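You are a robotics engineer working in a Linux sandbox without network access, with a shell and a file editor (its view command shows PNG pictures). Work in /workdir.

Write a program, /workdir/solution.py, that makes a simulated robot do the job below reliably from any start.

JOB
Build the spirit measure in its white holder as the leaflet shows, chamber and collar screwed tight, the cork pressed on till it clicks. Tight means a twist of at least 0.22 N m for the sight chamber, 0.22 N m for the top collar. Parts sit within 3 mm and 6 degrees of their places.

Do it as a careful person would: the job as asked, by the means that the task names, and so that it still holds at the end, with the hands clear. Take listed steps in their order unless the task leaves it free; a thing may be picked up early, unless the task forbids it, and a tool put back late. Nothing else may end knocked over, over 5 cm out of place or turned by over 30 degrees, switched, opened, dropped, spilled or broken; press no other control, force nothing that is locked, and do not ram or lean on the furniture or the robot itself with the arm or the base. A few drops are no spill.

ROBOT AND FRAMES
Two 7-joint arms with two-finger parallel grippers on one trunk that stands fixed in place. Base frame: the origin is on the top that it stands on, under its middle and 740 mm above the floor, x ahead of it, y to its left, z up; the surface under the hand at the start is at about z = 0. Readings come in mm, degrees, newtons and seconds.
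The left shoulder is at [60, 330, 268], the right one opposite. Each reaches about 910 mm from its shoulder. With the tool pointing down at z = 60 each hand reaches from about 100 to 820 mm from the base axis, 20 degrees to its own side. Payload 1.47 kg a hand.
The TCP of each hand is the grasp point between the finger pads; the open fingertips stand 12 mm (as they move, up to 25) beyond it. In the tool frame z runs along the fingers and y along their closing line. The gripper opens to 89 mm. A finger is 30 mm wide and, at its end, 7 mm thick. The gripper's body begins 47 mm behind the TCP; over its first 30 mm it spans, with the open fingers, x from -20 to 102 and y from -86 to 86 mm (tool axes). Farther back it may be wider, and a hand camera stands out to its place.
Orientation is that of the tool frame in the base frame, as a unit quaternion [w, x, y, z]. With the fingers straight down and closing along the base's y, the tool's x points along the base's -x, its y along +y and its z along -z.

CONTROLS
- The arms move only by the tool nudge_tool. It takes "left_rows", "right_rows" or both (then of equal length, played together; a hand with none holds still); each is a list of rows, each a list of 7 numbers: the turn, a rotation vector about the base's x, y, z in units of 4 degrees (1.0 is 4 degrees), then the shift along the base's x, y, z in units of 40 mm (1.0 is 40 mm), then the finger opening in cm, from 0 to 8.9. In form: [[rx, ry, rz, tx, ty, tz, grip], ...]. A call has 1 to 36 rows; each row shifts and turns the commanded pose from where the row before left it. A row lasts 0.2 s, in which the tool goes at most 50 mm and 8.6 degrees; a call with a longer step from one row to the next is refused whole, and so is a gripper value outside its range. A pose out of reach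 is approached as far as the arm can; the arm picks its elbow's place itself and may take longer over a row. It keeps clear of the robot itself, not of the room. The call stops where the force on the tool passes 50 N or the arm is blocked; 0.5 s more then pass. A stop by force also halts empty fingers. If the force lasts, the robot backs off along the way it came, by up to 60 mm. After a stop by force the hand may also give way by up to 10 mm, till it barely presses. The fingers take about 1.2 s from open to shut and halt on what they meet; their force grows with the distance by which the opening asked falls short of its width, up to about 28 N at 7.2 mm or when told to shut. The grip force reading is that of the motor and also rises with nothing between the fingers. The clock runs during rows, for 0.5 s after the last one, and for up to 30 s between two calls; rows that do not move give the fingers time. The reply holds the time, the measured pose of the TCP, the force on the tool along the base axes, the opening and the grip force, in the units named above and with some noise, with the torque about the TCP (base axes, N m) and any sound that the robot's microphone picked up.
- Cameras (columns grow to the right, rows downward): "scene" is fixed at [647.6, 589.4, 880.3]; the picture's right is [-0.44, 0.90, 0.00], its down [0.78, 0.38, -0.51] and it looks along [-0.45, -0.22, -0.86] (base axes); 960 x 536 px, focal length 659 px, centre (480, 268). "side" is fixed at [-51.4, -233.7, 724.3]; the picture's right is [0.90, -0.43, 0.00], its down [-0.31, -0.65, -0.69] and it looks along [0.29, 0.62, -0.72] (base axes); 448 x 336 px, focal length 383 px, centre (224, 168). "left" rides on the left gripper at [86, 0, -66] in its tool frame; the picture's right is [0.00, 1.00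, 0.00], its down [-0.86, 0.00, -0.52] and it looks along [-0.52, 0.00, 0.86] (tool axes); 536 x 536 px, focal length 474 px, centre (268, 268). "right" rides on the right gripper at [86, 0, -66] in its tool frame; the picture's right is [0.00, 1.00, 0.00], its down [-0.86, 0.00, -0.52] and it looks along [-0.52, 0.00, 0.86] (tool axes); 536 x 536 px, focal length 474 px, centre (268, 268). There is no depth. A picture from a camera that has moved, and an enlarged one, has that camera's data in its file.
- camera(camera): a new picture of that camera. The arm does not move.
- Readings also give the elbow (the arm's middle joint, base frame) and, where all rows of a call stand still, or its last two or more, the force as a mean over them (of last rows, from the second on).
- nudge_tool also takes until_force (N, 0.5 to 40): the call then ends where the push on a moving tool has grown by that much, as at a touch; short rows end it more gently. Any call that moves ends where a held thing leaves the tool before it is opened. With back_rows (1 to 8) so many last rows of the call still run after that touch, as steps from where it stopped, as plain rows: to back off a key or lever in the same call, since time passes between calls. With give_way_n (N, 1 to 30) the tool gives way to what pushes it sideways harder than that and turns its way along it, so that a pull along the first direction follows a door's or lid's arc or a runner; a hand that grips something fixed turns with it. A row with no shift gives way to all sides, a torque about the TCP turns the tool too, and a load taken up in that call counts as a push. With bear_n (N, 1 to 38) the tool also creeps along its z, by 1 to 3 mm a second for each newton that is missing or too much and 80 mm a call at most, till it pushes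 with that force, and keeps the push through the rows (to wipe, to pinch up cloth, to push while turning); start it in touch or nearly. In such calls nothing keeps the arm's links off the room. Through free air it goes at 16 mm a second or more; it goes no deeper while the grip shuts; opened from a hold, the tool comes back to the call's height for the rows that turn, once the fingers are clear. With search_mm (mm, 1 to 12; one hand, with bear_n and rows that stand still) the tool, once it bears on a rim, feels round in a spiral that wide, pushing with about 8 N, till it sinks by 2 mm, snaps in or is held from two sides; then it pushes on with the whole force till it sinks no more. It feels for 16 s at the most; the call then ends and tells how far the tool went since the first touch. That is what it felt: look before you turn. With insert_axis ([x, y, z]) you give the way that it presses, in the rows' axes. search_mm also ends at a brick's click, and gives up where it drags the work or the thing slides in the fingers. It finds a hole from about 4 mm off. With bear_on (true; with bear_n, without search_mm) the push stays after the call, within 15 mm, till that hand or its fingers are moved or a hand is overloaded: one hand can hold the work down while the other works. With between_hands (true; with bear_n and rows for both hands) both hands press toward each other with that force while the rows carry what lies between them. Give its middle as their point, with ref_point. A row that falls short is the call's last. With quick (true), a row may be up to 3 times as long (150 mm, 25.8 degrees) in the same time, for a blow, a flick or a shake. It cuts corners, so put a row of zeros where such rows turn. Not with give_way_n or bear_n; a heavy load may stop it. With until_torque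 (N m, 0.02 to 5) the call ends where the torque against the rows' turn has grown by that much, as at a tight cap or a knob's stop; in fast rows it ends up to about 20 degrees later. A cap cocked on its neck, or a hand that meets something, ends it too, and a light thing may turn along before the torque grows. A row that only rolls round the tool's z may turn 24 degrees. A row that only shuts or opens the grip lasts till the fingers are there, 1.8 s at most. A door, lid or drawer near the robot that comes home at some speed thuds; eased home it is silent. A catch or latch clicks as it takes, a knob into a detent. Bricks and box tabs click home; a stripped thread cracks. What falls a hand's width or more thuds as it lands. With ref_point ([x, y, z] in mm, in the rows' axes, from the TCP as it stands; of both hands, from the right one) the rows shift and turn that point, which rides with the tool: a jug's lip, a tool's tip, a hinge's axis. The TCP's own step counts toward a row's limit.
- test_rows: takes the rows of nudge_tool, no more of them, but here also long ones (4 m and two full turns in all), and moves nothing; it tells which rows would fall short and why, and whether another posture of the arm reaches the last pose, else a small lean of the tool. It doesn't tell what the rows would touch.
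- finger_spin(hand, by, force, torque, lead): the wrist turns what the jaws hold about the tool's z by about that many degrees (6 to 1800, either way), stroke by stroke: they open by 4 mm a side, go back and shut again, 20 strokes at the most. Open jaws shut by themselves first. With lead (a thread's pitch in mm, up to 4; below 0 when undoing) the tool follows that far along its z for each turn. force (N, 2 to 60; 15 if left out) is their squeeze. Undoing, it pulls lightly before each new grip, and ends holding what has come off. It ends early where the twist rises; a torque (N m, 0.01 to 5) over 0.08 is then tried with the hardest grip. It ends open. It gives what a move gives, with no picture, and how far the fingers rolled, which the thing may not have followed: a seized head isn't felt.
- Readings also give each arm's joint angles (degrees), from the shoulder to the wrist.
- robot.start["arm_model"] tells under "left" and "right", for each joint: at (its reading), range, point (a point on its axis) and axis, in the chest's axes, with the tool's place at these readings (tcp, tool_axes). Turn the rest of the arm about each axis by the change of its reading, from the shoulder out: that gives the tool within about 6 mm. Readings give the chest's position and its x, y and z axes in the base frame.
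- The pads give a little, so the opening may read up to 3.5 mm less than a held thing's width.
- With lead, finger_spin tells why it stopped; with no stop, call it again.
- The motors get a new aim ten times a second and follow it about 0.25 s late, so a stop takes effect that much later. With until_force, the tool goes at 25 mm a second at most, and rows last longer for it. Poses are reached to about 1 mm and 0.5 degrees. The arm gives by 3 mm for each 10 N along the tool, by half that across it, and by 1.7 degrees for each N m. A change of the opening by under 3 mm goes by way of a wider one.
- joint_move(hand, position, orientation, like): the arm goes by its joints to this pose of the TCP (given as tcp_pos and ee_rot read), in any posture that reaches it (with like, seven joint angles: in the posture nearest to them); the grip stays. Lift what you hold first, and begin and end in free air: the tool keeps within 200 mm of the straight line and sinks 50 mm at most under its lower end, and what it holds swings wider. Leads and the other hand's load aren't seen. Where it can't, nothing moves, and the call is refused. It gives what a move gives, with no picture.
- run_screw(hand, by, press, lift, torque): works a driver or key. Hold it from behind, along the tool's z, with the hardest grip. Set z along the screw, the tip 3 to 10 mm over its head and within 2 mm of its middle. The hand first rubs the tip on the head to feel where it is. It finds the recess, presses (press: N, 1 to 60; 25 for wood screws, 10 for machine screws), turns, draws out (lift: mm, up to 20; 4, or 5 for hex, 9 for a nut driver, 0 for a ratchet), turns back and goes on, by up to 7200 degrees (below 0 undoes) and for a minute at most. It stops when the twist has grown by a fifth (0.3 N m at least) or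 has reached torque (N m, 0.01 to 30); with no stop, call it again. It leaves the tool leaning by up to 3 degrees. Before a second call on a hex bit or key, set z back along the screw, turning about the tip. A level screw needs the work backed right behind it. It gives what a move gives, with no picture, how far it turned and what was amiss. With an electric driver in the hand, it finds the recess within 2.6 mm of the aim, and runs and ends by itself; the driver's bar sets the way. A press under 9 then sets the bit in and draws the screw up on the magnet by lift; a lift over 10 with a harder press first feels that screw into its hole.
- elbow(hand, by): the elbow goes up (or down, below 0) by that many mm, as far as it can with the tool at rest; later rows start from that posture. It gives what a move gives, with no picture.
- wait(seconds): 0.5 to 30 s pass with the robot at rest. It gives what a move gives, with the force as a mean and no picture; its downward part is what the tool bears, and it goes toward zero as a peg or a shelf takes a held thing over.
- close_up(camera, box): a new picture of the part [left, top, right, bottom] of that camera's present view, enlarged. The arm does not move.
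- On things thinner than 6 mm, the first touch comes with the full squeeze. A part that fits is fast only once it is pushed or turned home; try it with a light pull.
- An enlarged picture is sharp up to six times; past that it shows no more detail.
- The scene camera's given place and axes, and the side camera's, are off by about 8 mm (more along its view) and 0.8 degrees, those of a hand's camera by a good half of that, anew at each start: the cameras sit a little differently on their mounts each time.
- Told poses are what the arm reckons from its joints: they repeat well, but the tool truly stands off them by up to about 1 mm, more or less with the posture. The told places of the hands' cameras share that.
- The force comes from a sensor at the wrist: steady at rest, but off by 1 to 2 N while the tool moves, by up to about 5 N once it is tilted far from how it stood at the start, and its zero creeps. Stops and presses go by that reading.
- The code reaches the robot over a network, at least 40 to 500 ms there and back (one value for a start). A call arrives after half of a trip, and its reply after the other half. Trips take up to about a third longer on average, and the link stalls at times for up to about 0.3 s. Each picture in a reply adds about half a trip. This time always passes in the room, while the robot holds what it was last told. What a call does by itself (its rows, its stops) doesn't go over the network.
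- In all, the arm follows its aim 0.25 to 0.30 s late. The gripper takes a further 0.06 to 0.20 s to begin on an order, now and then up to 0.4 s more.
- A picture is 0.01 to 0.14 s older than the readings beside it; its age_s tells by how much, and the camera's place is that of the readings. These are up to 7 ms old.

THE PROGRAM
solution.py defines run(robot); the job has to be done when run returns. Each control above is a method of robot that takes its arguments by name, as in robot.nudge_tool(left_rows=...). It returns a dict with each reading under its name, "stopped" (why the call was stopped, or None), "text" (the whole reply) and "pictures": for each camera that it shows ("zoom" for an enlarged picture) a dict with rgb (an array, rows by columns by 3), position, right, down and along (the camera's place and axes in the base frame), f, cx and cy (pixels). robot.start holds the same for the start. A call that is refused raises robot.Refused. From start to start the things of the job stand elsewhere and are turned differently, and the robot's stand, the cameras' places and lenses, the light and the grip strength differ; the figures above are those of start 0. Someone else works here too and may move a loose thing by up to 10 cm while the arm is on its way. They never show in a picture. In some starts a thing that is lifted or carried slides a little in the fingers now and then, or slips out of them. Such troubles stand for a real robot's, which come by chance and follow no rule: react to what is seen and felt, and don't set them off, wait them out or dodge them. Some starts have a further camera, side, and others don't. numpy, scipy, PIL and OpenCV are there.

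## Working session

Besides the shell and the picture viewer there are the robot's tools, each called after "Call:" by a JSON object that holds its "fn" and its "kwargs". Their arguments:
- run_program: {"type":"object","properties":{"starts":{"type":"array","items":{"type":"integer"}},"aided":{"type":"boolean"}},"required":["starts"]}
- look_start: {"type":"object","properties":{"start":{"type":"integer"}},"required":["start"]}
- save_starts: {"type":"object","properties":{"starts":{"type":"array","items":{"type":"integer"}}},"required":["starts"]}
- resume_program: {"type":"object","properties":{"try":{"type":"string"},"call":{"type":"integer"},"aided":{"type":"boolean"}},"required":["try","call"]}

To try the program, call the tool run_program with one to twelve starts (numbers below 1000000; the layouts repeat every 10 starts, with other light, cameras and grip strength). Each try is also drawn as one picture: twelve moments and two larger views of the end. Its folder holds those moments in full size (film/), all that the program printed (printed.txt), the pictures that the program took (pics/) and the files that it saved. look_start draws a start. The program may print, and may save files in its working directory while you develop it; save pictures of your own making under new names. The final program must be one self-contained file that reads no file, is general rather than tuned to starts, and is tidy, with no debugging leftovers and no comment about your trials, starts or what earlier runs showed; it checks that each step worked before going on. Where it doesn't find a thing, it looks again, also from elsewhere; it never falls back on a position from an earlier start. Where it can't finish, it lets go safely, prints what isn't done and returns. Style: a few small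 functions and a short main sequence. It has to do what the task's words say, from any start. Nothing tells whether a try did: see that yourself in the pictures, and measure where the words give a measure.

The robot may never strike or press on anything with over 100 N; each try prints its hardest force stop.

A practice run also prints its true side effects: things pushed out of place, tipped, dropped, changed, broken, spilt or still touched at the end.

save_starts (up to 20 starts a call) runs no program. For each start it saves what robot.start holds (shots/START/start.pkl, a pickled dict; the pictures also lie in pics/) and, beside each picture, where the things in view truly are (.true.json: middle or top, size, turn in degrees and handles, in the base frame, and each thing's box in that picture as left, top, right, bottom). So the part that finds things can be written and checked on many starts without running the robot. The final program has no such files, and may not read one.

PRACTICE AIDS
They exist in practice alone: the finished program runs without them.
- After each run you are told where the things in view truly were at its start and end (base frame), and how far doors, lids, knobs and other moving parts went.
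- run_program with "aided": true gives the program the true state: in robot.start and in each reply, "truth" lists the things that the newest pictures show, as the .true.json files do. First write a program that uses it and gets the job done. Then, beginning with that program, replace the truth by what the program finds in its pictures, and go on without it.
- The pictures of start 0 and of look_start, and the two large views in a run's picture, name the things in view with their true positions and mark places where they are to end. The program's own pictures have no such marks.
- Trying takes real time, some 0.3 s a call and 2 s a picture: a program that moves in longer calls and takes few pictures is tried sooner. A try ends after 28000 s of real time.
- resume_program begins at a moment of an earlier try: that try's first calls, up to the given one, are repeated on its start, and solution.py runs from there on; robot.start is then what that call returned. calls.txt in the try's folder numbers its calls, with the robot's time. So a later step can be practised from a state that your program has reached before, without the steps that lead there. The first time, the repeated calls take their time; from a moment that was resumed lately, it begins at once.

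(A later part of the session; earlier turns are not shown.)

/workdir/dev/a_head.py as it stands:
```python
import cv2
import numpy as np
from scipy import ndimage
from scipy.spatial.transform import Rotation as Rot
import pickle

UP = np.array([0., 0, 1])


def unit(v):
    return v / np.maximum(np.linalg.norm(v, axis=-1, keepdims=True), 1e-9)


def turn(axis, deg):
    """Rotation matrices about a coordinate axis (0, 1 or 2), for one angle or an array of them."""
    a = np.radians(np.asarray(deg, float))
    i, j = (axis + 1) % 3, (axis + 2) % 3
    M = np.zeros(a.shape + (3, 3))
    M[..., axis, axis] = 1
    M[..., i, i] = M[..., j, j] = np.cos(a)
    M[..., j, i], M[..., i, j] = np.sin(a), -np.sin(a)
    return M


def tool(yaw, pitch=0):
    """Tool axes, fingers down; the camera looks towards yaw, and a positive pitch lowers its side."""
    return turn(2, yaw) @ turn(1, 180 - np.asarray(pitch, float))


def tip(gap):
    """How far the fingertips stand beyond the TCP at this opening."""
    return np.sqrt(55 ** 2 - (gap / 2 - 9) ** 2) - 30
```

View /tmp/a.png

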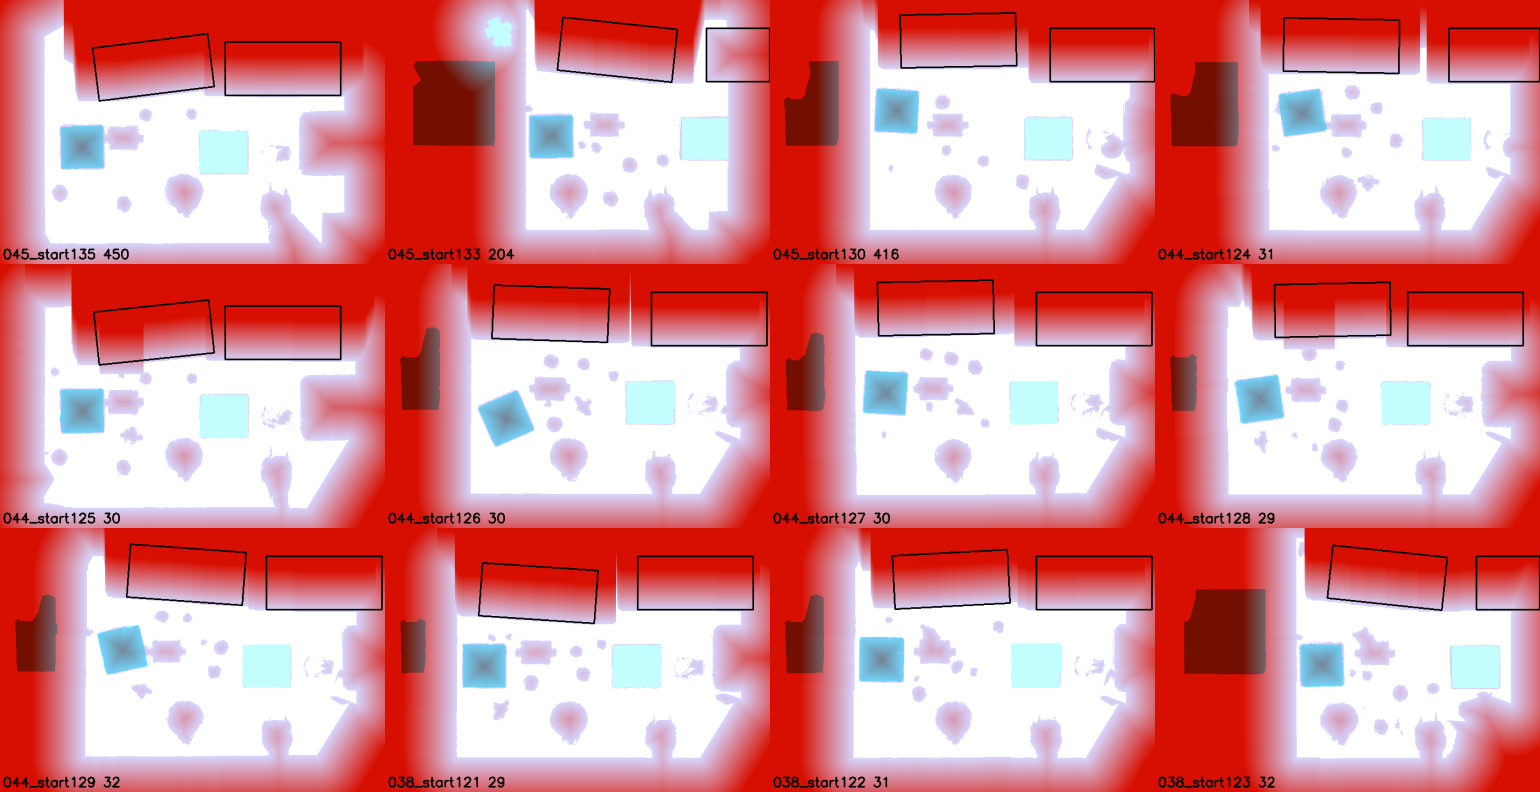

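```bash
cd /workdir && wc -l src/*.py && cat tools/mk.sh && cat src/a_head.py src/b_shapes.py src/c_arm.py
```

```text
   67 src/a_head.py
  180 src/b_shapes.py
  101 src/c_arm.py
   56 src/d_room.py
  129 src/e_hand.py
  157 src/f_eye.py
  176 src/g_find.py
  100 src/h_look.py
  173 src/i_grip.py
  245 src/j_build.py
   94 src/x_dev.py
   15 src/y_resume.py
 1493 total
#!/bin/bash
# mk.sh [extra files]: development build; mk.sh final: the clean program
cd /workdir
if [ "$1" = final ]; then cat src/[a-j]_*.py > solution.py; else cat src/[a-j]_*.py src/x_dev.py "$@" > solution.py; fi
python3 -m py_compile solution.py && python3 -m pyflakes solution.py 2>/dev/null | head
"""Builds the spirit measure in its holder with the left arm and its hand camera. Lengths in mm, angles in degrees."""
from contextlib import suppress
from dataclasses import dataclass, field, replace
from itertools import product

import cv2
import numpy as np
from scipy import ndimage
from scipy.spatial import cKDTree
from scipy.spatial.transform import Rotation as Rot

UP = np.array([0., 0, 1])
PLATE, BOARD, STUB = 6, 10, 18  # how high things rest on the holder's plate or the mat, the drying board and its stubs
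MAST = 85  # the radius of the robot's mast at its foot
TIGHT = .3  # N m
SURE, LIKELY = .5, .37  # shares of a thing's edges that a picture has to show
ATTEMPTS = 14
norm = np.linalg.norm


class Trouble(Exception):
    """A step did not go as it should."""


class NoWay(Trouble):
    """The arm cannot get to a pose."""


SETBACKS = Trouble, ValueError  # the latter where a picture or a plan leaves nothing to compute with


def unit(v):
    return v / np.maximum(norm(v, axis=-1, keepdims=True), 1e-9)


def turn(axis, deg):
    """Rotation matrices about a coordinate axis (0, 1 or 2), for one angle or an array of them."""
    a = np.radians(np.asarray(deg, float))
    i, j = (axis + 1) % 3, (axis + 2) % 3
    M = np.zeros(a.shape + (3, 3))
    M[..., axis, axis] = 1
    M[..., i, i] = M[..., j, j] = np.cos(a)
    M[..., j, i], M[..., i, j] = np.sin(a), -np.sin(a)
    return M


def spin(vector):
    return Rot.from_rotvec(vector, degrees=True).as_matrix()


def heading(v):
    return np.degrees(np.arctan2(v[1], v[0]))


def lean(R):
    """The angle between a frame's z and the vertical."""
    return np.degrees(np.arccos(np.clip(R[..., 2, 2], -1, 1)))


def grid(*axes):
    return np.stack(np.meshgrid(*axes, indexing='ij'), -1).reshape(-1, len(axes)).astype(float)


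def short(have, want):
    """A cost that grows from 0 to 1 as a margin shrinks from what is wanted to nothing."""
    return np.maximum(0, 1 - have / want) ** 2


# ---------------------------------------------------------------- the things of the job

class Shape:
    """A solid made of an outline of (radius, height) turned about z, and of boxes between two corners.

    Bands are painted circles, and rolls are turns about z in which it looks much the same.
    """

    def __init__(self, outline=(), boxes=(), bands=(), clear=False, rolls=(0,)):
        self.outline, self.boxes = np.reshape(outline, (-1, 2)), np.sort(np.reshape(boxes, (-1, 2, 3)), 1)
        self.circles, self.clear, self.rolls = np.vstack([self.outline, np.reshape(bands, (-1, 2))]), clear, rolls
        self.section = np.zeros((300, 100), np.uint8)
        if len(outline):
            cv2.fillPoly(self.section, [np.round((self.outline + [0, 2]) * 4).astype(np.int32)], 1)
            self.section = cv2.erode(self.section, np.ones((3, 3)))
        self.rims = Shape.edges(self, np.array([300., 0, 0]), 2)[0]
        P = grid(*(np.arange(a + .6, b, 2.1) for a, b in zip(self.rims.min(0), self.rims.max(0))))
        self.cloud = np.random.default_rng(0).permutation(P[Shape.inside(self, P)])
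        self.middle, self.height = self.cloud.mean(0) * UP, self.rims[:, 2].max()
        self.size = 2 * norm(self.rims - self.middle, axis=1).max()

    def inside(self, P):
        r, z = np.minimum(np.hypot(P[..., 0], P[..., 1]) * 4 + .5, 99), np.clip(P[..., 2] * 4 + 8.5, 0, 299)
        hit = self.section[z.astype(int), r.astype(int)] > 0
        for low, high in self.boxes:
            hit |= np.all((P > low + .2) & (P < high - .2), -1)
        return hit

    def edges(self, eye, pace):
        """Points on the rims, creases and side contours as seen from eye, and the edges' directions there."""
        P, T, lines = [], [], []
        for r, z in self.circles[self.circles[:, 0] > 0]:
            ring = turn(2, np.linspace(0, 360, int(6.3 * r / pace) + 3, endpoint=False))
            P.append(r * ring[..., 0] + z * UP)
            T.append(ring[..., 1])
        for (r, z), (r2, z2) in zip(self.outline[:-1], self.outline[1:]):
            if z2 - z > 2.5 and r > 0:
                aside = np.degrees(np.arccos(np.clip((r + (r2 - r) / (z2 - z) * (eye[2] - z)) / norm(eye[:2]), -1, 1)))
                sides = turn(2, heading(eye) + aside * np.array([1, -1]))[..., 0]
                lines += [(r * u + z * UP, r2 * u + z2 * UP) for u in sides]
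        for box, axis, i, j in product(self.boxes, range(3), (0, 1), (0, 1)):
            lines += [[box[np.roll([k, i, j], axis), [0, 1, 2]] for k in (0, 1)]] * (2 if len(self.outline) else 1)
        for a, b in lines:
            n = int(norm(b - a) / pace) + 1
            P.append(a + (np.arange(n)[:, None] + .5) / n * (b - a))
            T.append(np.tile(unit(b - a), (n, 1)))
        return np.vstack(P), np.vstack(T)


class Coil(Shape):
    """A spring of round wire with flat end turns."""

    def __init__(self, radius, wire, turns, height):
        self.radius, self.wire = radius, wire
        self.turns, self.rise = (0, .6, turns - .6, turns), (wire, wire, height - wire, height - wire)
        inner, outer = radius - wire, radius + wire
        super().__init__([(inner, 0), (outer, 0), (outer, height), (inner, height)], rolls=range(0, 360, 60))

    def inside(self, P):
        t = np.arctan2(P[..., 1:2], P[..., :1]) / (2 * np.pi) + np.arange(self.turns[-1] + 1)
        above = np.abs(P[..., 2:] - np.interp(t, self.turns, self.rise, -9, -9)).min(-1)
        return np.hypot(norm(P[..., :2], axis=-1) - self.radius, above) < self.wire - .1

    def edges(self, eye, pace):
        """The wire's contours, set closer on the end turns, which alone tell one turn from the next."""
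        step, last = pace / (6.3 * self.radius), self.turns[-1] - 1
        t = np.r_[0:1:step / 2, 1:last:step * 1.5, last:last + 1:step / 2]
        P = self.radius * turn(2, 360 * t)[..., 0] + np.interp(t, self.turns, self.rise)[:, None] * UP
        T = unit(np.gradient(P, axis=0))
        side = self.wire * unit(np.cross(T, eye - P))
        return np.vstack([P + side, P - side]), np.vstack([T, T])


@dataclass
class Hold:
    """A way to grip a part: across this width, between two heights on it, and so far aside of its axis.

    A leaning tool has the part near its fingers' lower edge or, to reach farther, near their upper edge (-1).
    A part that lies close along something can be taken by its ends instead.
    """

    width: float
    low: float
    high: float
    squeeze: float = 8
    aside: float = 0
    edge: int = 1
    ends: bool = False

    @property
    def opening(self):
        return self.width + (5.5 if self.aside else 15)


@dataclass(eq=False)
class Thing:
    """A shape with its foot at p and the axes R, and what the job needs to know of it."""

    name: str
    shape: Shape
    tint: tuple = ()  # mean lightness, redness and greenness against the table's, and the spread of the lightness
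    rests: tuple = ()  # the tilts and rolls in which it can lie, besides upright
    holds: tuple = (Hold(0, 0, 0),)
    seat: float = 0  # the height of its foot when built in
    base: 'Thing' = None  # what it goes onto or into
    fixing: str = ''
    p: np.ndarray = None
    R: np.ndarray = field(default_factory=lambda: np.eye(3))
    squash: np.ndarray = field(default_factory=lambda: np.ones(3))

    def __post_init__(self):
        self.hold, self.loose = self.holds[0], self.fixing in ('thread', 'click')

    def world(self, P):
        return P * self.squash @ self.R.T + self.p

    def local(self, P):
        return (P - self.p) @ self.R / self.squash

    @property
    def middle(self):
        return self.world(self.shape.middle)

    @property
    def floor(self):
        return self.world(self.shape.rims)[:, 2].min()

    @property
    def top(self):
        return self.world(self.shape.rims)[:, 2].max()


def washer(outer, inner, height, bevel):
    return Shape([(inner + bevel, 0), (outer - .4, 0), (outer, .4), (outer, height - .4), (outer - .4, height),
                  (inner + bevel, height), (inner, height - bevel), (inner, bevel)])


def make_holder():
    half = [[(5.1, 13, 6), (29.8, 33.8, 18.9)], [(-29.8, 13, 6), (-5.1, 33.8, 18.9)],
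            [(13.1, 5.1, 6), (29.8, 13, 18.9)], [(-11.5, 49.5, 0), (11.5, 71.7, 3.2)]]
    whole = [[(-39.5, -49.5, 0), (39.5, 49.5, 6)], [(-29.8, -13, 6), (-13.1, 13, 18.9)]]
    boxes = np.vstack([whole, half, np.multiply(half, [1, -1, 1])])
    return Thing('holder', Shape(boxes=boxes, rolls=(0, 180)), (.15, .13, 0, .15))


def make_parts(holder):
    """The parts in the leaflet's order."""
    shape = Shape([(0, 0), (11, 0), (12, 1), (12, 14), (10.8, 14), (10.8, 27), (19, 30), (19, 40), (14.4, 40),
                   (14.4, 58.4), (12.8, 60), (9.8, 60), (8.6, 58.8), (8.6, 45), (0, 45)],
                  [[(-3.2, -38.8, 0), (3.2, 38.8, 7.2)], [(0, -3.2, 0), (31.8, 3.2, 7.2)]], rolls=(0, 90, 180, 270))
    rests = [(76, 180), (103, 40), (103, -40)]
    body = Thing('valve body', shape, (-.2, .09, -.02, .28), rests, [Hold(28.8, 40, 60)], 6, holder)

    shape = Coil(6.5, 1, 6.85, 26)
    spring = Thing('spring', shape, (-.41, .07, -.01, .27), [(90, 0)], [Hold(15, 15, 26, 4)], 52, body)

    shape = Shape([(0, 0), (3, 0), (4, 1.2), (4, 20), (9, 20), (9, 31.2), (2.9, 33), (2.9, 48.5), (1.8, 50), (0, 50)])
    plunger = Thing('plunger', shape, (-.02, .16, 0, .15), [(90, 0)], [Hold(18, 20, 31, 4)], 58, spring)

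    shape = Shape([(15.1, 0), (19.1, 0), (19.1, 50), (14.4, 50), (14.4, 66.4), (12.8, 68), (10.5, 68), (10.5, 46),
                   (15.1, 46)], bands=[(19.2, 2), (19.2, 3.6), (19.2, 45), (19.2, 46.6)], clear=True)
    rests = [(90, 0), (180, 0)]
    chamber = Thing('sight chamber', shape, (-.19, .07, .01, .15), rests, [Hold(38.2, 28, 50)], 52, body, 'thread')

    shape, holds = washer(19.6, 15.05, 6, .8), [Hold(39.2, -7.3, 6, 1.4), Hold(4.5, -1, 6, 4.5, 17.3)]
    lower_seal = Thing('lower seal', shape, (-.56, 1, -.31, .14), [(20, 0)], holds, 46, body, 'rubber')
    upper_seal = Thing('upper seal', shape, lower_seal.tint, lower_seal.rests, holds, 102, chamber, 'rubber')

    shape = Shape([(15.5, 0), (20, 0), (20, 19), (19, 20), (7, 20), (7, 52), (5.5, 54), (0, 54), (0, 16), (15.5, 16)])
    rests = [(90, 0), (112, 0)]
    collar = Thing('top collar', shape, (-.82, .1, -.01, .2), rests, [Hold(40, 1.5, 19)], 108, chamber, 'thread')

    shape = washer(22, 7.6, 11, 1)
    ring = Thing('size ring', shape, (-.28, -.6, .03, .18), [(20, 0)], [Hold(44, 0, 11, 6)], 128, collar)

    shape, rests = Shape([(7.5, 0), (13, 0), (10.85, 26), (7.5, 26)]), [(95, 0), (180, 0)]
    cork = Thing('cork', shape, (-.47, .44, .02, .31), rests, [Hold(25.3, 1.5, 26)], 139.4, collar, 'click')
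    return [body, spring, plunger, lower_seal, chamber, upper_seal, collar, ring, cork]


# ---------------------------------------------------------------- the arm

def tool(yaw, pitch=0):
    """Tool axes, fingers down; the camera looks towards yaw, and a positive pitch lowers its side."""
    return turn(2, yaw) @ turn(1, 180 - np.asarray(pitch, float))


def tip(gap):
    """How far the fingertips stand beyond the TCP at this opening."""
    return np.sqrt(55 ** 2 - (gap / 2 - 9) ** 2) - 30


def retreat(R):
    """The way out of a grasp: up, and back along a leaning tool."""
    return unit(UP - R[:, 2])


def gripper(gap):
    """Spheres (x, y, z, radius) in the tool frame that cover the gripper at this opening."""
    y, z = gap / 2, tip(gap)
    half = [(x, y + 3.5, z - d, 3.5) for x in (-11.5, -4, 4, 11.5) for d in (3.5, 11, 20, 34)]
    half += [(0, y + 6, z - 15, 7.5), (0, y + 6, z - 28, 7.5), (0, y + 11, z - 46, 13),
             (0, 42 + .39 * gap, -46 - .25 * gap, 13), (0, 24, -75, 30), (0, 15, -110, 37),
             (-42, 6, -90, 17), (-42, 6, -112, 17)]
    middle = [(87, 0, -80, 20), (55, 0, -105, 12), (0, 0, -150, 45), (0, 0, -200, 45), (0, 0, -247, 48)]
    return np.vstack([half, np.multiply(half, [1, -1, 1, 1]), middle])


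class Arm:
    """Kinematics of one arm, from the model that the robot gives."""

    def __init__(self, start, side):
        model = start['arm_model'][side]
        self.range = np.array(model['range'])
        R, t, points, axes = np.eye(3), np.array(start['chest position'], float), [], []
        for p, a, at in zip(np.array(model['point']), unit(np.array(model['axis'])), model['at']):
            points.append(R @ p + t)
            axes.append(R @ a)
            R, t = R @ spin(-a * at), t + R @ (p - spin(-a * at) @ p)
        self.shoulder, self.upper, self.fore = points[1], points[3] - points[1], points[5] - points[3]
        self.hand, self.axes = R @ model['tcp'] + t - points[5], np.round(R @ np.array(model['tool_axes']).T)
        self.sign = np.round(np.sum(axes, axis=1))

    def frames(self, q):
        """Shoulder axis, elbow, wrist, TCP and tool axes for joint angles q."""
        Rs = [np.eye(3)]
        for i in range(7):
            Rs.append(Rs[-1] @ turn(2 - i % 2, q[..., i] * self.sign[i]))
        elbow = self.shoulder + Rs[3] @ self.upper
        wrist = elbow + Rs[4] @ self.fore
        return Rs[1][..., 1], elbow, wrist, wrist + Rs[6] @ self.hand, Rs[7] @ self.axes

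    def postures(self, p, R):
        """Joint angles for a tool pose with the elbow up and the wrist unflipped, in steps of the last joint."""
        def slant(v):
            return np.degrees(np.arctan2(v[..., 0], v[..., 2]))
        q7, found = np.arange(-171., 172, 2), []
        R6 = R @ self.axes.T @ turn(2, -q7)
        d = p - R6 @ self.hand - self.shoulder
        a, b, span, d = norm(self.upper), norm(self.fore), norm(d, axis=1), unit(d)
        with np.errstate(invalid='ignore', divide='ignore'):
            q4 = np.degrees(np.arccos((span ** 2 - a * a - b * b) / (2 * a * b))) + slant(self.upper) - slant(self.fore)
            bend = q4 - slant(self.upper + turn(1, q4) @ self.fore)
            along = np.sum(d * R6[..., 1], 1, keepdims=True)
            across = unit(R6[..., 1] - along * d)
            c = -along / np.tan(np.radians(bend))[:, None] / np.sqrt(1 - along ** 2)
            for side, k in product((1, -1), (1, -1)):
                e = c * across + side * np.sqrt(1 - c * c) * np.cross(d, across)
                R4 = np.stack([e, np.cross(d, e), d], -1) @ turn(1, bend)
                S, W = R4 @ turn(1, -q4), R4.transpose(0, 2, 1) @ R6
                q123 = np.degrees([np.arctan2(k * S[:, 1, 2], k * S[:, 0, 2]), k * np.arccos(S[:, 2, 2]),
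                                   np.arctan2(k * S[:, 2, 1], -k * S[:, 2, 0])])
                q56 = np.degrees([np.arctan2(-W[:, 0, 1], W[:, 1, 1]), np.arctan2(-W[:, 2, 0], W[:, 2, 2])])
                found.append(np.vstack([q123, q4, q56, q7]).T * self.sign)
            q = np.vstack(found)
            q = q[np.all((q > self.range[:, 0]) & (q < self.range[:, 1]), 1)]
        return q[np.all(np.abs(q[:, [1, 2, 4]]) < [72, 60, 85], 1)]

    def own_gap(self, q):
        """Room to spare between the hand and the arm's own column and shoulder."""
        side, _, wrist, p, R = self.frames(q)
        spots = [[0, 0, 0], [0, 55, -60], [0, -55, -60], [86, 0, -66], [0, 0, -110], [0, 0, -170], [0, 0, -247]]
        P = np.concatenate([p[:, None] + spots @ R.transpose(0, 2, 1), wrist[:, None]], 1) - self.shoulder
        column = norm(P * [1, 1, 0] + np.maximum(P, 0) * UP, axis=2)
        bulge = norm(P + 80 * side[:, None], axis=2) + 10
        return (np.minimum(column, bulge) - [84, 80, 80, 90, 120, 120, 125, 140]).min(1)

    def strain(self, q):
        """How awkward postures are: near a joint's end or the arm's own body, or with the elbow low or far aside."""
        room = np.minimum(q - self.range[:, 0], self.range[:, 1] - q)
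        return (4 * short(room, np.array([25, 25, 25, 15, 20, 20, 25])).sum(1) + 4 * short(self.own_gap(q), 30)
                + short(self.frames(q)[1][:, 2] - 420, 100) + (q[:, [2, 4]] ** 2).sum(1) / 70 ** 2)

    def effort(self, p, R):
        """The strain of the easiest posture for a tool pose."""
        return self.strain(self.postures(p, R)).min(initial=30)


# ---------------------------------------------------------------- the room
```

```bash
cd /workdir && cat src/d_room.py src/e_hand.py
```

```text
CELLS = grid(np.arange(-200, 760, 2), np.arange(-400, 1000, 2), [0]).reshape(480, 700, 3)


def cell(P):
    """Where the places P lie in a chart of the table."""
    return tuple(np.clip(np.round((P[..., k] - CELLS[0, 0, k]) / 2), 0, CELLS.shape[k] - 1).astype(int) for k in (0, 1))


def distance_to(chart):
    return 2 * ndimage.distance_transform_edt(~chart) if chart.any() else np.full(chart.shape, 999.)


def broad(chart, width):
    """The patches of a chart that are at least so wide."""
    return chart & (distance_to(distance_to(~chart) > width / 2) < .72 * width)


def footprint(thing, margin):
    chart = np.zeros(CELLS.shape[:2], bool)
    chart[cell(thing.world(thing.shape.cloud))] = True
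    return ndimage.binary_fill_holes(distance_to(chart) <= margin)


class Room:
    """What the arms must keep clear of: the known things, the robot's mast, and whatever is not seen to be flat.

    The unknown is taken to rise like a steep hill from its edge, up to the leaflet's height. Something broad may be
    such a leaflet: it rises from its front edge only, and is given a wide berth at its sides.
    """

    def __init__(self, things):
        self.things, self.bare = things, np.zeros(CELLS.shape[:2], bool)
        self.chart(self.bare)

    def known(self, *but):
        return [thing for thing in self.things if thing not in but and thing.p is not None]

    def chart(self, flat):
        for thing in self.known():
            flat = flat | footprint(thing, 10 + 3 * np.clip(thing.floor, 0, 8))
        tall = np.cumsum(broad(~flat & (np.cumsum(flat, 0) > 0), 176), 0) > 0
        behind = ndimage.maximum_filter1d(2.6 * np.cumsum(tall, 0), 71, 1)
        self.inland = np.maximum(distance_to(flat), behind) - distance_to(~flat | (behind > 0))

    def gap(self, P, *but):
        """About how far the points P are from anything but the table and the things named."""
        z = P[..., 2]
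        gap = np.maximum((z - 1.4 * self.inland[cell(P)]) / 1.72, z - 275)
        gap = np.minimum(gap, np.maximum(norm(P[..., :2], axis=-1) - np.where(z < 130, MAST, 35), z - 900))
        clouds = [thing.world(thing.shape.cloud) for thing in self.known(*but)]
        if clouds:
            tree = cKDTree(np.vstack(clouds), balanced_tree=False)
            gap = np.minimum(gap, tree.query(P, eps=.1, distance_upper_bound=110)[0] - 1.5)
        return gap



class Hand:
    """One arm's moves. While the hand holds a part, that part's pose follows the tool."""

    def __init__(self, robot, side, room):
        self.robot, self.side, self.room, self.arm = robot, side, room, Arm(robot.start, side)
        self.held, self.grip, self.heard, self.whim = None, 89., '', 0
        self.note(robot.start)
        self.aim = self.p, self.R

    def stands(self, p, R):
        if self.held:
            self.held.p, self.held.R = p + R @ self.R.T @ (self.held.p - self.p), R @ self.R.T @ self.held.R
        self.p, self.R = p, R

    def note(self, reply):
        def reading(name):
            return np.array(reply[f'{self.side}_{name}'], float)
        self.stands(reading('tcp_pos'), Rot.from_quat(np.roll(reading('ee_rot'), -1)).as_matrix())
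        self.q, self.gap = reading('joint angles'), float(reading('finger_gap'))
        self.heard += str(reply.get('heard') or '')
        return reply

    def call(self, control, **args):
        try:
            return self.note(getattr(self.robot, control)(**args))
        except self.robot.Refused as why:
            raise NoWay(f'the arm would not go: {why}')

    def rows(self, p, R, pace):
        shift, roll = p - self.aim[0], Rot.from_matrix(R @ self.aim[1].T).as_rotvec(degrees=True)
        n = int(np.clip(np.ceil(max(norm(shift) / pace, norm(roll) / 6)), 1, 36))
        return {self.side + '_rows': [[*(roll / n / 4).tolist(), *(shift / n / 40).tolist(), self.grip / 10]] * n}

    def glide(self, p, R=None, pace=25., **options):
        """Moves in a straight line by pace mm a row; tells whether it got there without a stop."""
        R = self.aim[1] if R is None else R
        reply = self.call('nudge_tool', **self.rows(p, R, pace), **options)
        arrived = not reply['stopped'] and norm(self.p - p) < 4
        self.aim = (p, R) if arrived else (self.p, self.R)
        return arrived

    def verdict(self, p, R):
        """What the robot says of a straight move to this pose."""
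        return self.robot.test_rows(**self.rows(p, R, 25))['text']

    def jaws(self, opening):
        if opening != self.grip:
            self.grip = float(np.clip(opening, 0, 89))
            self.glide(self.aim[0])

    def spare(self, q):
        """The least distance from the room of the forearm, the gripper and what it holds, for each posture."""
        _, elbow, wrist, p, R = self.arm.frames(q)
        S = gripper(self.gap)
        if self.held:
            rims = (self.held.world(self.held.shape.rims) - self.p) @ self.R
            S = np.vstack([S, np.pad(rims[::len(rims) // 60 + 1], ((0, 0), (0, 1)))])
        links = np.stack([wrist, (2 * wrist + elbow) / 3, (wrist + 2 * elbow) / 3, elbow], 1)
        P = np.concatenate([p[:, None] + S[:, :3] @ R.transpose(0, 2, 1), links], 1)
        gaps = np.minimum(self.room.gap(P, self.held), P[..., 2] - 65) - np.r_[S[:, 3], 70, 55, 60, 70]
        return np.minimum(gaps.min(1), self.arm.own_gap(q) + 25)

    def raised(self, q, by):
        p, R = self.arm.frames(q)[3:]
        high = self.arm.postures(p + by * retreat(R), R)
        high = high[np.abs(high - q).max(1) < 60]
        return high[np.argmin(self.arm.strain(high) + np.abs(high - q).sum(1) / 30)] if by and len(high) else q

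    def route(self, goal):
        """Postures to pass on the way to goal: no higher than the room demands, and over the open middle if need be."""
        middle = np.r_[np.clip((self.q[0] + goal[0]) / 2, -50, 25), -15, 0, 110, 0, 85, (self.q[6] + goal[6]) / 2]
        for detour, (a, b) in product(([], [middle]), sorted(product((0, 40, 90, 150, 230), repeat=2), key=sum)):
            stops = [self.raised(self.q, a), *detour, self.raised(goal, b)]
            if all(self.spare(np.linspace(*leg, 40)).min() > 14 for leg in zip(stops, stops[1:])):
                return stops[not a:] + [goal] * (b > 0)
        raise NoWay('no clear way for the arm')

    def travel(self, goal, p, R):
        """Goes by the joints to the tool pose p, R in the posture goal."""
        for stop in self.route(goal):
            legs = int(np.max(np.abs(stop - self.q) / [50, 40, 50, 40, 50, 50, 120])) + 1
            for q in np.linspace(self.q, stop, legs + 1)[1:]:
                pose = (p, R) if np.allclose(q, goal) else self.arm.frames(q)[3:]
                reply = self.call('joint_move', hand=self.side, position=pose[0].tolist(), like=q.tolist(),
                                  orientation=np.roll(Rot.from_matrix(pose[1]).as_quat(), 1).tolist())
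                self.aim = (self.p, self.R) if reply['stopped'] else pose
                if reply['stopped']:
                    raise Trouble(f"the arm was stopped: {reply['stopped']}")

    def clearance(self, poses, *but):
        """The gripper's least distance from the room in each tool pose; only the fingertips may come near the table."""
        S = gripper(self.gap)
        P = np.array([p + S[:, :3] @ R.T for p, R in poses])
        return (np.minimum(self.room.gap(P, *but), P[..., 2] + 10 * (S[:, 3] < 8)) - S[:, 3]).min(1)

    def rank(self, poses, costs, rise, target):
        """Sorts tool poses by cost, room and ease; gives each one's index and a posture rise mm before it."""
        way_in = [(p + k * rise * retreat(R), R) for p, R in poses for k in (0, .12, .3, .6, 1)]
        room, ranked = self.clearance(way_in, target).reshape(-1, 5).min(1), []
        for i in np.flatnonzero((room > 1) & np.isfinite(costs)):
            p, R = poses[i]
            low, high = self.arm.postures(p, R), self.arm.postures(p + rise * retreat(R), R)
            low, high = (q[self.arm.own_gap(q) > 0] for q in (low, high))
            if len(low) and len(high):
                cost = (self.arm.strain(low) + np.abs(high[:, None] - low).sum(2) / 80).min(1)
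                cost += self.arm.strain(high) + np.abs(high - self.q).sum(1) / 400 + costs[i] + 8 * short(room[i], 14)
                ranked.append((cost.min(), i, high[cost.argmin()]))
        return [entry[1:] for entry in sorted(ranked, key=lambda entry: entry[0])]

    def go(self, poses, costs=0, rise=0., target=None):
        """Travels to rise mm above the best of these tool poses that the arm can enter; gives its index.

        The hand's whim varies the choice, so that a step that has failed is not repeated just as it was.
        """
        costs, near = costs + np.random.default_rng(self.whim).random(len(poses)) * min(self.whim, 3), False
        for i, q in self.rank(poses, costs, rise, target)[:25]:
            p, R = poses[i]
            if near and 'no clear posture' in self.verdict(p, R):
                continue
            try:
                self.travel(q, p + rise * retreat(R), R)
            except NoWay:
                continue
            near = True
            if not rise or 'short' not in self.verdict(p + 6 * R[:, 2], R):
                return i
        raise NoWay('the arm cannot get there')
```

```bash
cd /workdir && cat src/f_eye.py src/g_find.py
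```

```text
# ---------------------------------------------------------------- the hand camera

CAMERA_AT, CAMERA_AXES = np.array([86.3, 0, -66.3]), turn(1, -31.06) @ turn(2, 90)  # in the tool frame
TINTS = np.array([[1 / 3, 1 / 3, 1 / 3], [1, 0, -1], [-.5, 1, -.5]], np.float32).T  # lightness, redness, greenness


def sample(image, U):
    """Reads an image at the pixels U (rows by columns by 2)."""
    return cv2.remap(image, U.astype(np.float32), None, cv2.INTER_LINEAR, borderMode=cv2.BORDER_REPLICATE)


def unhidden(P, eye, solids):
    """Which points can be seen from eye past these solids."""
    rays = P[:, None] + unit(eye - P)[:, None] * np.r_[.5:8:.5, 8:100:1.5][:, None]
    seen = np.ones(len(P), bool)
    for solid in solids:
        near = seen & (norm(np.cross(solid.middle - P, unit(eye - P)), axis=1) < solid.shape.size / 2)
        if not solid.shape.clear:
            seen[near] = ~solid.shape.inside(solid.local(rays[near])).any(1)
    return seen


class View:
    """A picture of the hand camera. Its mount is that camera's shift and turn from the told place."""

    def __init__(self, picture, hand, mount):
        self.rgb, self.f, self.centre = picture['rgb'], picture['f'], np.array([picture['cx'], picture['cy']]) - .5
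        self.at, self.axes, self.mount = hand.p + hand.R @ CAMERA_AT, hand.R @ CAMERA_AXES, mount
        y, z = hand.gap / 2, tip(hand.gap)
        finger = [[(-15, y, z - 39), (15, y + 7.5, z)], [(-9, y + 3, z - 62), (9, y + 16, z - 12)]]
        shapes = [Shape(boxes=np.multiply(finger, [1, side, 1])) for side in (1, -1)]
        self.fingers = [Thing('finger', shape, p=hand.p, R=hand.R) for shape in shapes]
        self.shades = cv2.GaussianBlur(np.log(self.rgb.astype(np.float32) + 25), (0, 0), 1.1)
        self.slopes = [cv2.Sobel(self.shades, -1, *order, scale=1 / 8) for order in ((1, 0), (0, 1))]

    @property
    def eye(self):
        return self.at + self.axes @ self.mount[:3]

    def project(self, P, change=np.zeros(6)):
        v = ((P - self.at) @ self.axes - self.mount[:3] - change[:3]) @ spin(self.mount[3:] + change[3:])
        return v[..., :2] / np.maximum(v[..., 2:], 1) * self.f + self.centre

    def shows(self, U):
        return np.all((U > 2) & (U < np.array(self.rgb.shape[1::-1]) - 3), -1)

    def outline(self, things, others, pace):
        """The edge points of things that should show here, and the edges' normals in the picture."""
        edges = [thing.shape.edges(thing.local(self.eye), pace) for thing in things]
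        P = np.vstack([thing.world(points) for thing, (points, _) in zip(things, edges)])
        T = np.vstack([tangents @ thing.R.T for thing, (_, tangents) in zip(things, edges)])
        U = self.project(P)
        along = self.project(P + T) - U
        keep = self.shows(U) & (norm(along, axis=1) > .3 * np.median(norm(along, axis=1)))
        keep[keep] = unhidden(P[keep], self.eye, [*things, *others, *self.fingers])
        return P[keep], unit(along[keep])[:, ::-1] * [1, -1]

    def redness(self, thing, others):
        """How much redder than blue the picture is where a thing should show."""
        P = thing.world(thing.shape.cloud)
        P = P[unhidden(P, self.eye, [*others, *self.fingers])]
        return np.mean(sample(self.shades, self.project(P)[None]) @ TINTS[:, 1]) if len(P) else 0

    def crossings(self, U, N, reach):
        """Offsets and strengths of the clearest picture edges met along the normals N within reach pixels of U."""
        steps = np.arange(-reach, reach + .1, .5)
        gx, gy = (sample(slope, U[:, None] + steps[:, None] * N[:, None]) for slope in self.slopes)
        nx, ny = N.T[..., None, None]
        e = np.maximum(((gx * nx + gy * ny) ** 2 - 2 * (gy * nx - gx * ny) ** 2).sum(2), 0) + 1e-9
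        peaks = e / (e + .012 ** 2) * np.sqrt(e / ndimage.maximum_filter1d(e, 17))
        peaks *= e == ndimage.maximum_filter1d(e, 5)
        best = np.argsort(-peaks, 1)[:, :7]
        return steps[best], np.take_along_axis(peaks, best, 1)


def settle(J, offsets, strengths, spread, now, tries):
    """The change of parameters that lays most model points on picture edges, and how well each point then lies."""
    prior = 1 / np.maximum(spread, 1e-4) ** 2
    steps = np.random.default_rng(0).normal(size=(tries, len(spread))) * spread * (np.arange(tries) > 0)[:, None]
    for blur in np.geomspace(max(np.abs(offsets).max() / 6, 2.5), 1.3, 14):
        pull = strengths * np.exp(-.5 * ((offsets - (steps @ J.T)[..., None]) / blur) ** 2)
        weight = 1 / (pull.sum(2) + .15) / 9
        H = (J.T * (pull.sum(2) * weight)[:, None]) @ J + np.diag(prior)
        steps = np.linalg.solve(H, (((pull * offsets).sum(2) * weight) @ J - prior * now)[..., None])[..., 0]
    lie = pull.max(2)
    best = np.argmax(lie.mean(1) - .004 * ((steps + now) ** 2 * prior).sum(1))
    return steps[best], lie[best]


def fit(things, views, spread, others=(), axes=np.eye(3), loose=np.zeros(6)):
    """Shifts and turns things as one till their edges lie on those in the views; gives the share that was matched.

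    spread says how far they may be off along and about the given axes, loose the same of the camera's mount.
    Of several views each may also drift a little, as the arm stands off its told pose.
    """
    def moved(P, x):
        return (P - pivot) @ spin(axes @ x[3:6]).T + pivot + axes @ x[:3]
    spread = np.r_[spread, loose, np.full(2 * len(views), .35 * (len(views) > 1))]
    total, lie = np.zeros(len(spread)), [0]
    for reach, tries in ((50, 40), (14, 1), (6, 1)):
        pivot, rows = things[0].world((things[0].hold.low + things[0].hold.high) / 2 * UP), []
        for view, which in zip(views, np.eye(len(views))):
            P, N = view.outline(things, others, max(.7, max(thing.shape.size for thing in things) / 60))
            if len(P) > 20:
                U, drift = view.project(P), np.kron(which, N) * view.f / norm(pivot - view.eye)
                slopes = [np.sum((view.project(moved(P, x), x[6:]) - U) * N, 1) * 100 for x in np.eye(12) / 100]
                J, U = np.c_[np.transpose(slopes), drift], U + N * (drift @ total[12:, None])
                rows.append((J, *view.crossings(U, N, min(reach, 6 + int(2.5 * norm(J * spread, axis=1).max())))))
        if not rows:
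            return 0.
        x, lie = settle(*map(np.vstack, zip(*rows)), spread, total, tries)
        total += x
        views[0].mount += x[6:12]
        for thing in things:
            thing.p, thing.R = moved(thing.p, x), spin(axes @ x[3:6]) @ thing.R
    return float(np.mean(lie))


class Eye:
    """Takes the hand camera's pictures."""

    def __init__(self, hand):
        self.hand, self.mount, self.seen, self.offsets = hand, np.zeros(6), {}, np.zeros((0, 7))
        self.lens = hand.robot.start['pictures'][hand.side]

    def view(self, picture):
        """Takes in a picture, and the tool's pose from its place, which is off the TCP by constant amounts."""
        axes = np.transpose([picture['right'], picture['down'], picture['along']])
        R = Rot.from_matrix(axes @ CAMERA_AXES.T).as_matrix()
        self.offsets = np.vstack([self.offsets, np.c_[np.eye(3), R, picture['position'] - self.hand.p]])
        constants = np.linalg.lstsq(self.offsets[:, :6], self.offsets[:, 6], rcond=None)[0]
        self.hand.stands(picture['position'] - self.offsets[-3:, :6] @ constants, R)
        return View(picture, self.hand, self.mount)

    def wide(self):
        return self.view(self.hand.robot.camera(camera=self.hand.side)['pictures'][self.hand.side])

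    def close(self, P, size):
        """A picture enlarged on what lies within size mm around P."""
        v = (P - self.hand.p - self.hand.R @ CAMERA_AT) @ self.hand.R @ CAMERA_AXES - self.mount[:3]
        half = np.clip(self.lens['f'] * size / 2 / v[2], 45, self.lens['cx'])
        middle = np.clip(self.lens['cx'] + self.lens['f'] * v[:2] / v[2], half, 2 * self.lens['cx'] - half)
        box = np.r_[middle - half, middle + half].astype(int).tolist()
        return self.view(self.hand.robot.close_up(camera=self.hand.side, box=box)['pictures']['zoom'])

    def blocked(self, thing, poses):
        """A cost for each tool pose that grows as the camera's line to a thing comes near something else."""
        rays = np.reshape([p + R @ CAMERA_AT for p, R in poses], (-1, 3)) - thing.middle
        lines = thing.middle + np.linspace(.25, 1, 16)[:, None, None] * rays
        return 6 * short(np.maximum(self.hand.room.gap(lines, thing).min(0), 0), 15)

    def facing(self, P, R, distance):
        """The tool pose with axes R that has P straight ahead of the camera."""
        return P - R @ (CAMERA_AT + distance * CAMERA_AXES[:, 2]), R


# ---------------------------------------------------------------- finding things on the table

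class Overview:
    """A wide view from above, sorted into bare table, colours against the table's, edges by direction, and changes."""

    def __init__(self, view, earlier, table):
        self.view, self.tint = view, view.shades @ TINTS - table
        shades, near = view.shades - np.median(view.shades - earlier, (0, 1)), np.ones((5, 5))
        self.changed = np.maximum(shades - cv2.dilate(earlier, near), cv2.erode(earlier, near) - shades).max(2) > .06
        smooth, (gx, gy) = cv2.GaussianBlur(self.tint, (0, 0), 1.2), view.slopes
        alike = (norm(smooth[..., 1:], axis=2) < .04) & ((gx ** 2 + gy ** 2).mean(2) < .016 ** 2)
        self.tint[..., 0] -= np.median(smooth[alike, 0]) if alike.sum() > 20000 else 0
        patches = ndimage.label(alike & (np.abs(self.tint[..., 0] + .12) < .48))[0]
        self.bare = (np.bincount(patches.ravel()) > 6000)[patches] & (patches > 0)
        self.open = np.ones(alike.shape, np.uint8)
        for finger in view.fingers:
            rims = view.project(finger.world(finger.shape.rims)).astype(np.int32)
            cv2.fillConvexPoly(self.open, cv2.convexHull(rims), 0)
        self.open = cv2.erode(self.open, np.ones((15, 15)), borderValue=0) > 0
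        ridges = []
        for nx, ny, _ in turn(2, np.arange(0, 180, 15))[..., 1].astype(np.float32):
            e = np.maximum(((gx * nx + gy * ny) ** 2 - 2 * (gy * nx - gx * ny) ** 2).sum(2), 0) + 1e-9
            ridges.append(cv2.GaussianBlur(e / (e + .03 ** 2) * np.sqrt(e / cv2.dilate(e, np.ones((5, 5)))), (0, 0), 1))
        self.ridges = np.int8((ridges - cv2.GaussianBlur(np.mean(ridges, 0), (0, 0), 4)) * self.open * 100)

    def erase(self, thing):
        """Takes a known thing's edges, and all of it that stands above a plate's height, out of the search."""
        solid, shown = thing.world(thing.shape.cloud), np.zeros(self.open.shape, np.uint8)
        shown.flat[self.pixels(np.vstack([self.view.outline([thing], (), 1)[0], solid[solid[:, 2] > PLATE + 1]]))] = 1
        shown = cv2.dilate(shown, np.ones((5, 5))) > 0
        self.ridges[:, shown] = 0
        self.changed[shown] &= not thing.base

    def pixels(self, spots, P=np.zeros((1, 3))):
        """Flat indices of the pixels that show the points P about each of the spots."""
        view, side = self.view, len(self.open)
        axes = view.axes @ spin(view.mount[3:])
        x, y, z = np.float32((spots - view.eye) @ axes).T[..., None] + np.float32(P @ axes).T[:, None]
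        column, row = (np.clip(k * (view.f / z) + side / 2, 0, side - 1).astype(np.int32) for k in (x, y))
        return row * side + column


class Survey:
    """Charts of the table made from several overviews, and a search for things in them."""

    def __init__(self, pairs, base):
        near = CELLS[np.abs(norm(CELLS - base * [1, 1, 0] - [20, 0, 0], axis=2) - 110) < 20]
        shades = [sample(view.shades, view.project(near)[None])[0, view.shows(view.project(near))] for view, _ in pairs]
        self.views, self.known = [Overview(*pair, np.median(np.vstack(shades) @ TINTS, 0)) for pair in pairs], []
        self.chart()

    def learn(self, *things):
        self.known += things
        for view, thing in product(self.views, things):
            view.erase(thing)

    def chart(self):
        self.bare, mat, wood = np.zeros((3, *CELLS.shape[:2]), bool)
        for view in self.views:
            at = view.pixels(CELLS.reshape(-1, 3)).reshape(mat.shape)
            seen, (light, red, green) = view.open.take(at), view.tint.reshape(-1, 3).T.take(at, 1)
            self.bare |= seen & view.bare.take(at)
            mat |= seen & (green > .25) & (red < .2)
            wood |= seen & (red > .4) & (light > -.35)
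        self.mat, self.wood = (broad(ndimage.binary_closing(patch, iterations=5), 56) for patch in (mat, wood))

    def showing(self, spots, P):
        """Each view, the spots that it shows, and its pixels of the points P about them."""
        for view in self.views:
            seen = view.open.take(view.pixels(spots, P.mean(0)[None]))[:, 0]
            yield view, seen, view.pixels(spots[seen], P)

    def colours(self, spots, P):
        """Mean lightness, redness and greenness at the points P about each spot, and the spread of the lightness."""
        total, count = np.zeros((len(spots), 4)), np.full((len(spots), 1), .001)
        for view, seen, at in self.showing(spots, P):
            tint = view.tint.reshape(-1, 3).take(at, 0)
            total[seen] += np.c_[tint.mean(1), tint[..., 0].std(1)]
            count[seen] += 1
        return total / count

    def off_colour(self, thing, spots, P):
        _, red, _, mottle = np.abs(thing.tint)
        allowed = .16, .04 + .15 * red, .02 + .08 * red, .06 + .2 * mottle
        return norm((self.colours(spots, P) - thing.tint) / allowed, axis=1)

    def edginess(self, spots, P, T):
        total, count = np.zeros(len(spots)), np.full(len(spots), .4)
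        for view, seen, at in self.showing(spots, P):
            way = np.round(heading((T @ view.view.axes).T) / 15).astype(np.int32) % 12
            total[seen] += view.ridges.take(at + way * view.open.size).mean(1) / 100
            count[seen] += 1
        return total / count

    def change(self, spots, P):
        """The share of the points P about each spot that look otherwise than in an earlier survey."""
        total, count = np.zeros(len(spots)), np.full(len(spots), .001)
        for view, seen, at in self.showing(spots, P):
            total[seen] += view.changed.take(at).mean(1)
            count[seen] += 1
        return total / count

    def spots(self, thing):
        """Points on the table and on flat things where a thing may rest, and how clear it is around them."""
        level, raised, reach = self.bare | self.mat | self.wood, self.mat, thing.shape.size / 2
        free = ~self.bare & (norm(CELLS, axis=2) > MAST)
        for other in self.known:
            level |= footprint(other, 6)
            if other.base:
                free &= ~footprint(other, 4)
            else:
                raised = raised | footprint(other, 2)
        spots = (CELLS + np.where(self.wood, BOARD, PLATE * raised)[..., None] * UP)[free & (distance_to(level) < reach)]
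        if thing.fixing == 'rubber':
            spots = np.vstack([spots, CELLS[free & self.wood] + STUB * UP])
        return spots, level[cell(spots[:, None] + (reach + 8) * turn(2, np.arange(0, 360, 15))[..., 0])].mean(1)

    def search(self, thing):
        """The places where a thing seems to rest, best first, each with its likeliest poses there."""
        spots, clear = self.spots(thing)
        _, _, P, T, bulk, _ = next(attitudes(thing, [(0, 0)]))
        hint = .2 * clear + .3 * self.change(spots, bulk)
        rough = hint + self.edginess(spots, P, T) - .01 * self.off_colour(thing, spots, bulk) ** 2
        keep = np.argsort(self.bare[cell(spots[:, None] + bulk / 2)].mean(1) - rough)[:2000]
        return self.match(thing, [(0, 0), *thing.rests], spots[keep], hint[keep], 0)

    def search_stray(self, thing):
        """Likewise for a part that has fallen onto or against something: at any tilt, wherever the scene has changed."""
        spots = (CELLS[~self.bare & (distance_to(self.bare) < 90)] + np.arange(0, 25, 3)[:, None, None] * UP).reshape(-1, 3)
        bulk = next(attitudes(thing, [(0, 0)]))[4]
        spots = spots[np.argsort(-self.change(spots, bulk[:10]))[:4000]]
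        rolls = range(0, 360, 45) if len(thing.shape.boxes) else [0]
        tilts = [(0, 0), *product(range(15, 166, 15), rolls), (180, 0)]
        return self.match(thing, tilts, spots, 0, .3)

    def match(self, thing, rests, spots, hint, novelty):
        found = []
        for tilt, R, P, T, bulk, foot in attitudes(thing, rests):
            score = hint + self.edginess(spots, P, T) - .3 * self.bare[cell(spots[:, None] + bulk)].mean(1)
            score -= .01 * self.off_colour(thing, spots, bulk) ** 2 + .03 * (tilt > 0)
            if novelty:
                score += novelty * self.change(spots, bulk)
            for _ in range(4):
                spot = spots[score.argmax()]
                found.append((score.max(), spot, spot + foot, R))
                score[norm(spots - spot, axis=1) < 20] = -9
        return gather(found)


def attitudes(thing, rests):
    """For each way that a thing can rest on a spot: its tilt, axes, edges, their directions, its bulk and its foot."""
    shape, eye = thing.shape, np.array([1., 0, 480])
    for tilt, roll in rests:
        model = Thing('', shape, R=turn(1, tilt) @ turn(2, roll), p=np.zeros(3))
        model.p = -UP * model.floor - model.middle * [1, 1, 0]
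        P, T = Shape.edges(shape, model.local(eye), 1)
        P, T = model.world(P), T @ model.R.T
        keep = np.random.default_rng(0).permutation(np.flatnonzero(np.abs(T[:, 2]) < .7))[:600]
        keep = keep[unhidden(P[keep], eye, [model])][:int(shape.size / 2) + 45]
        ways = max(24, int(shape.size / 2)) if len(shape.boxes) or tilt % 180 else 1
        for Q in turn(2, np.linspace(0, 360, ways, endpoint=False)):
            yield tilt, Q @ model.R, P[keep] @ Q.T, T[keep] @ Q.T, model.world(shape.cloud[:40]) @ Q.T, Q @ model.p


def gather(found):
    """Groups scored poses by place, and keeps at each place a few whose axes point different ways."""
    places = []
    for score, spot, p, R in sorted(found, key=lambda entry: -entry[0]):
        poses = next((poses for at, _, poses in places if norm(at - spot) < 20), None)
        if poses is None:
            places.append((spot, score, [(p, R)]))
        elif len(poses) < 4 and all(R[:, 2] @ other[:, 2] < .95 for _, other in poses):
            poses.append((p, R))
    return places
```

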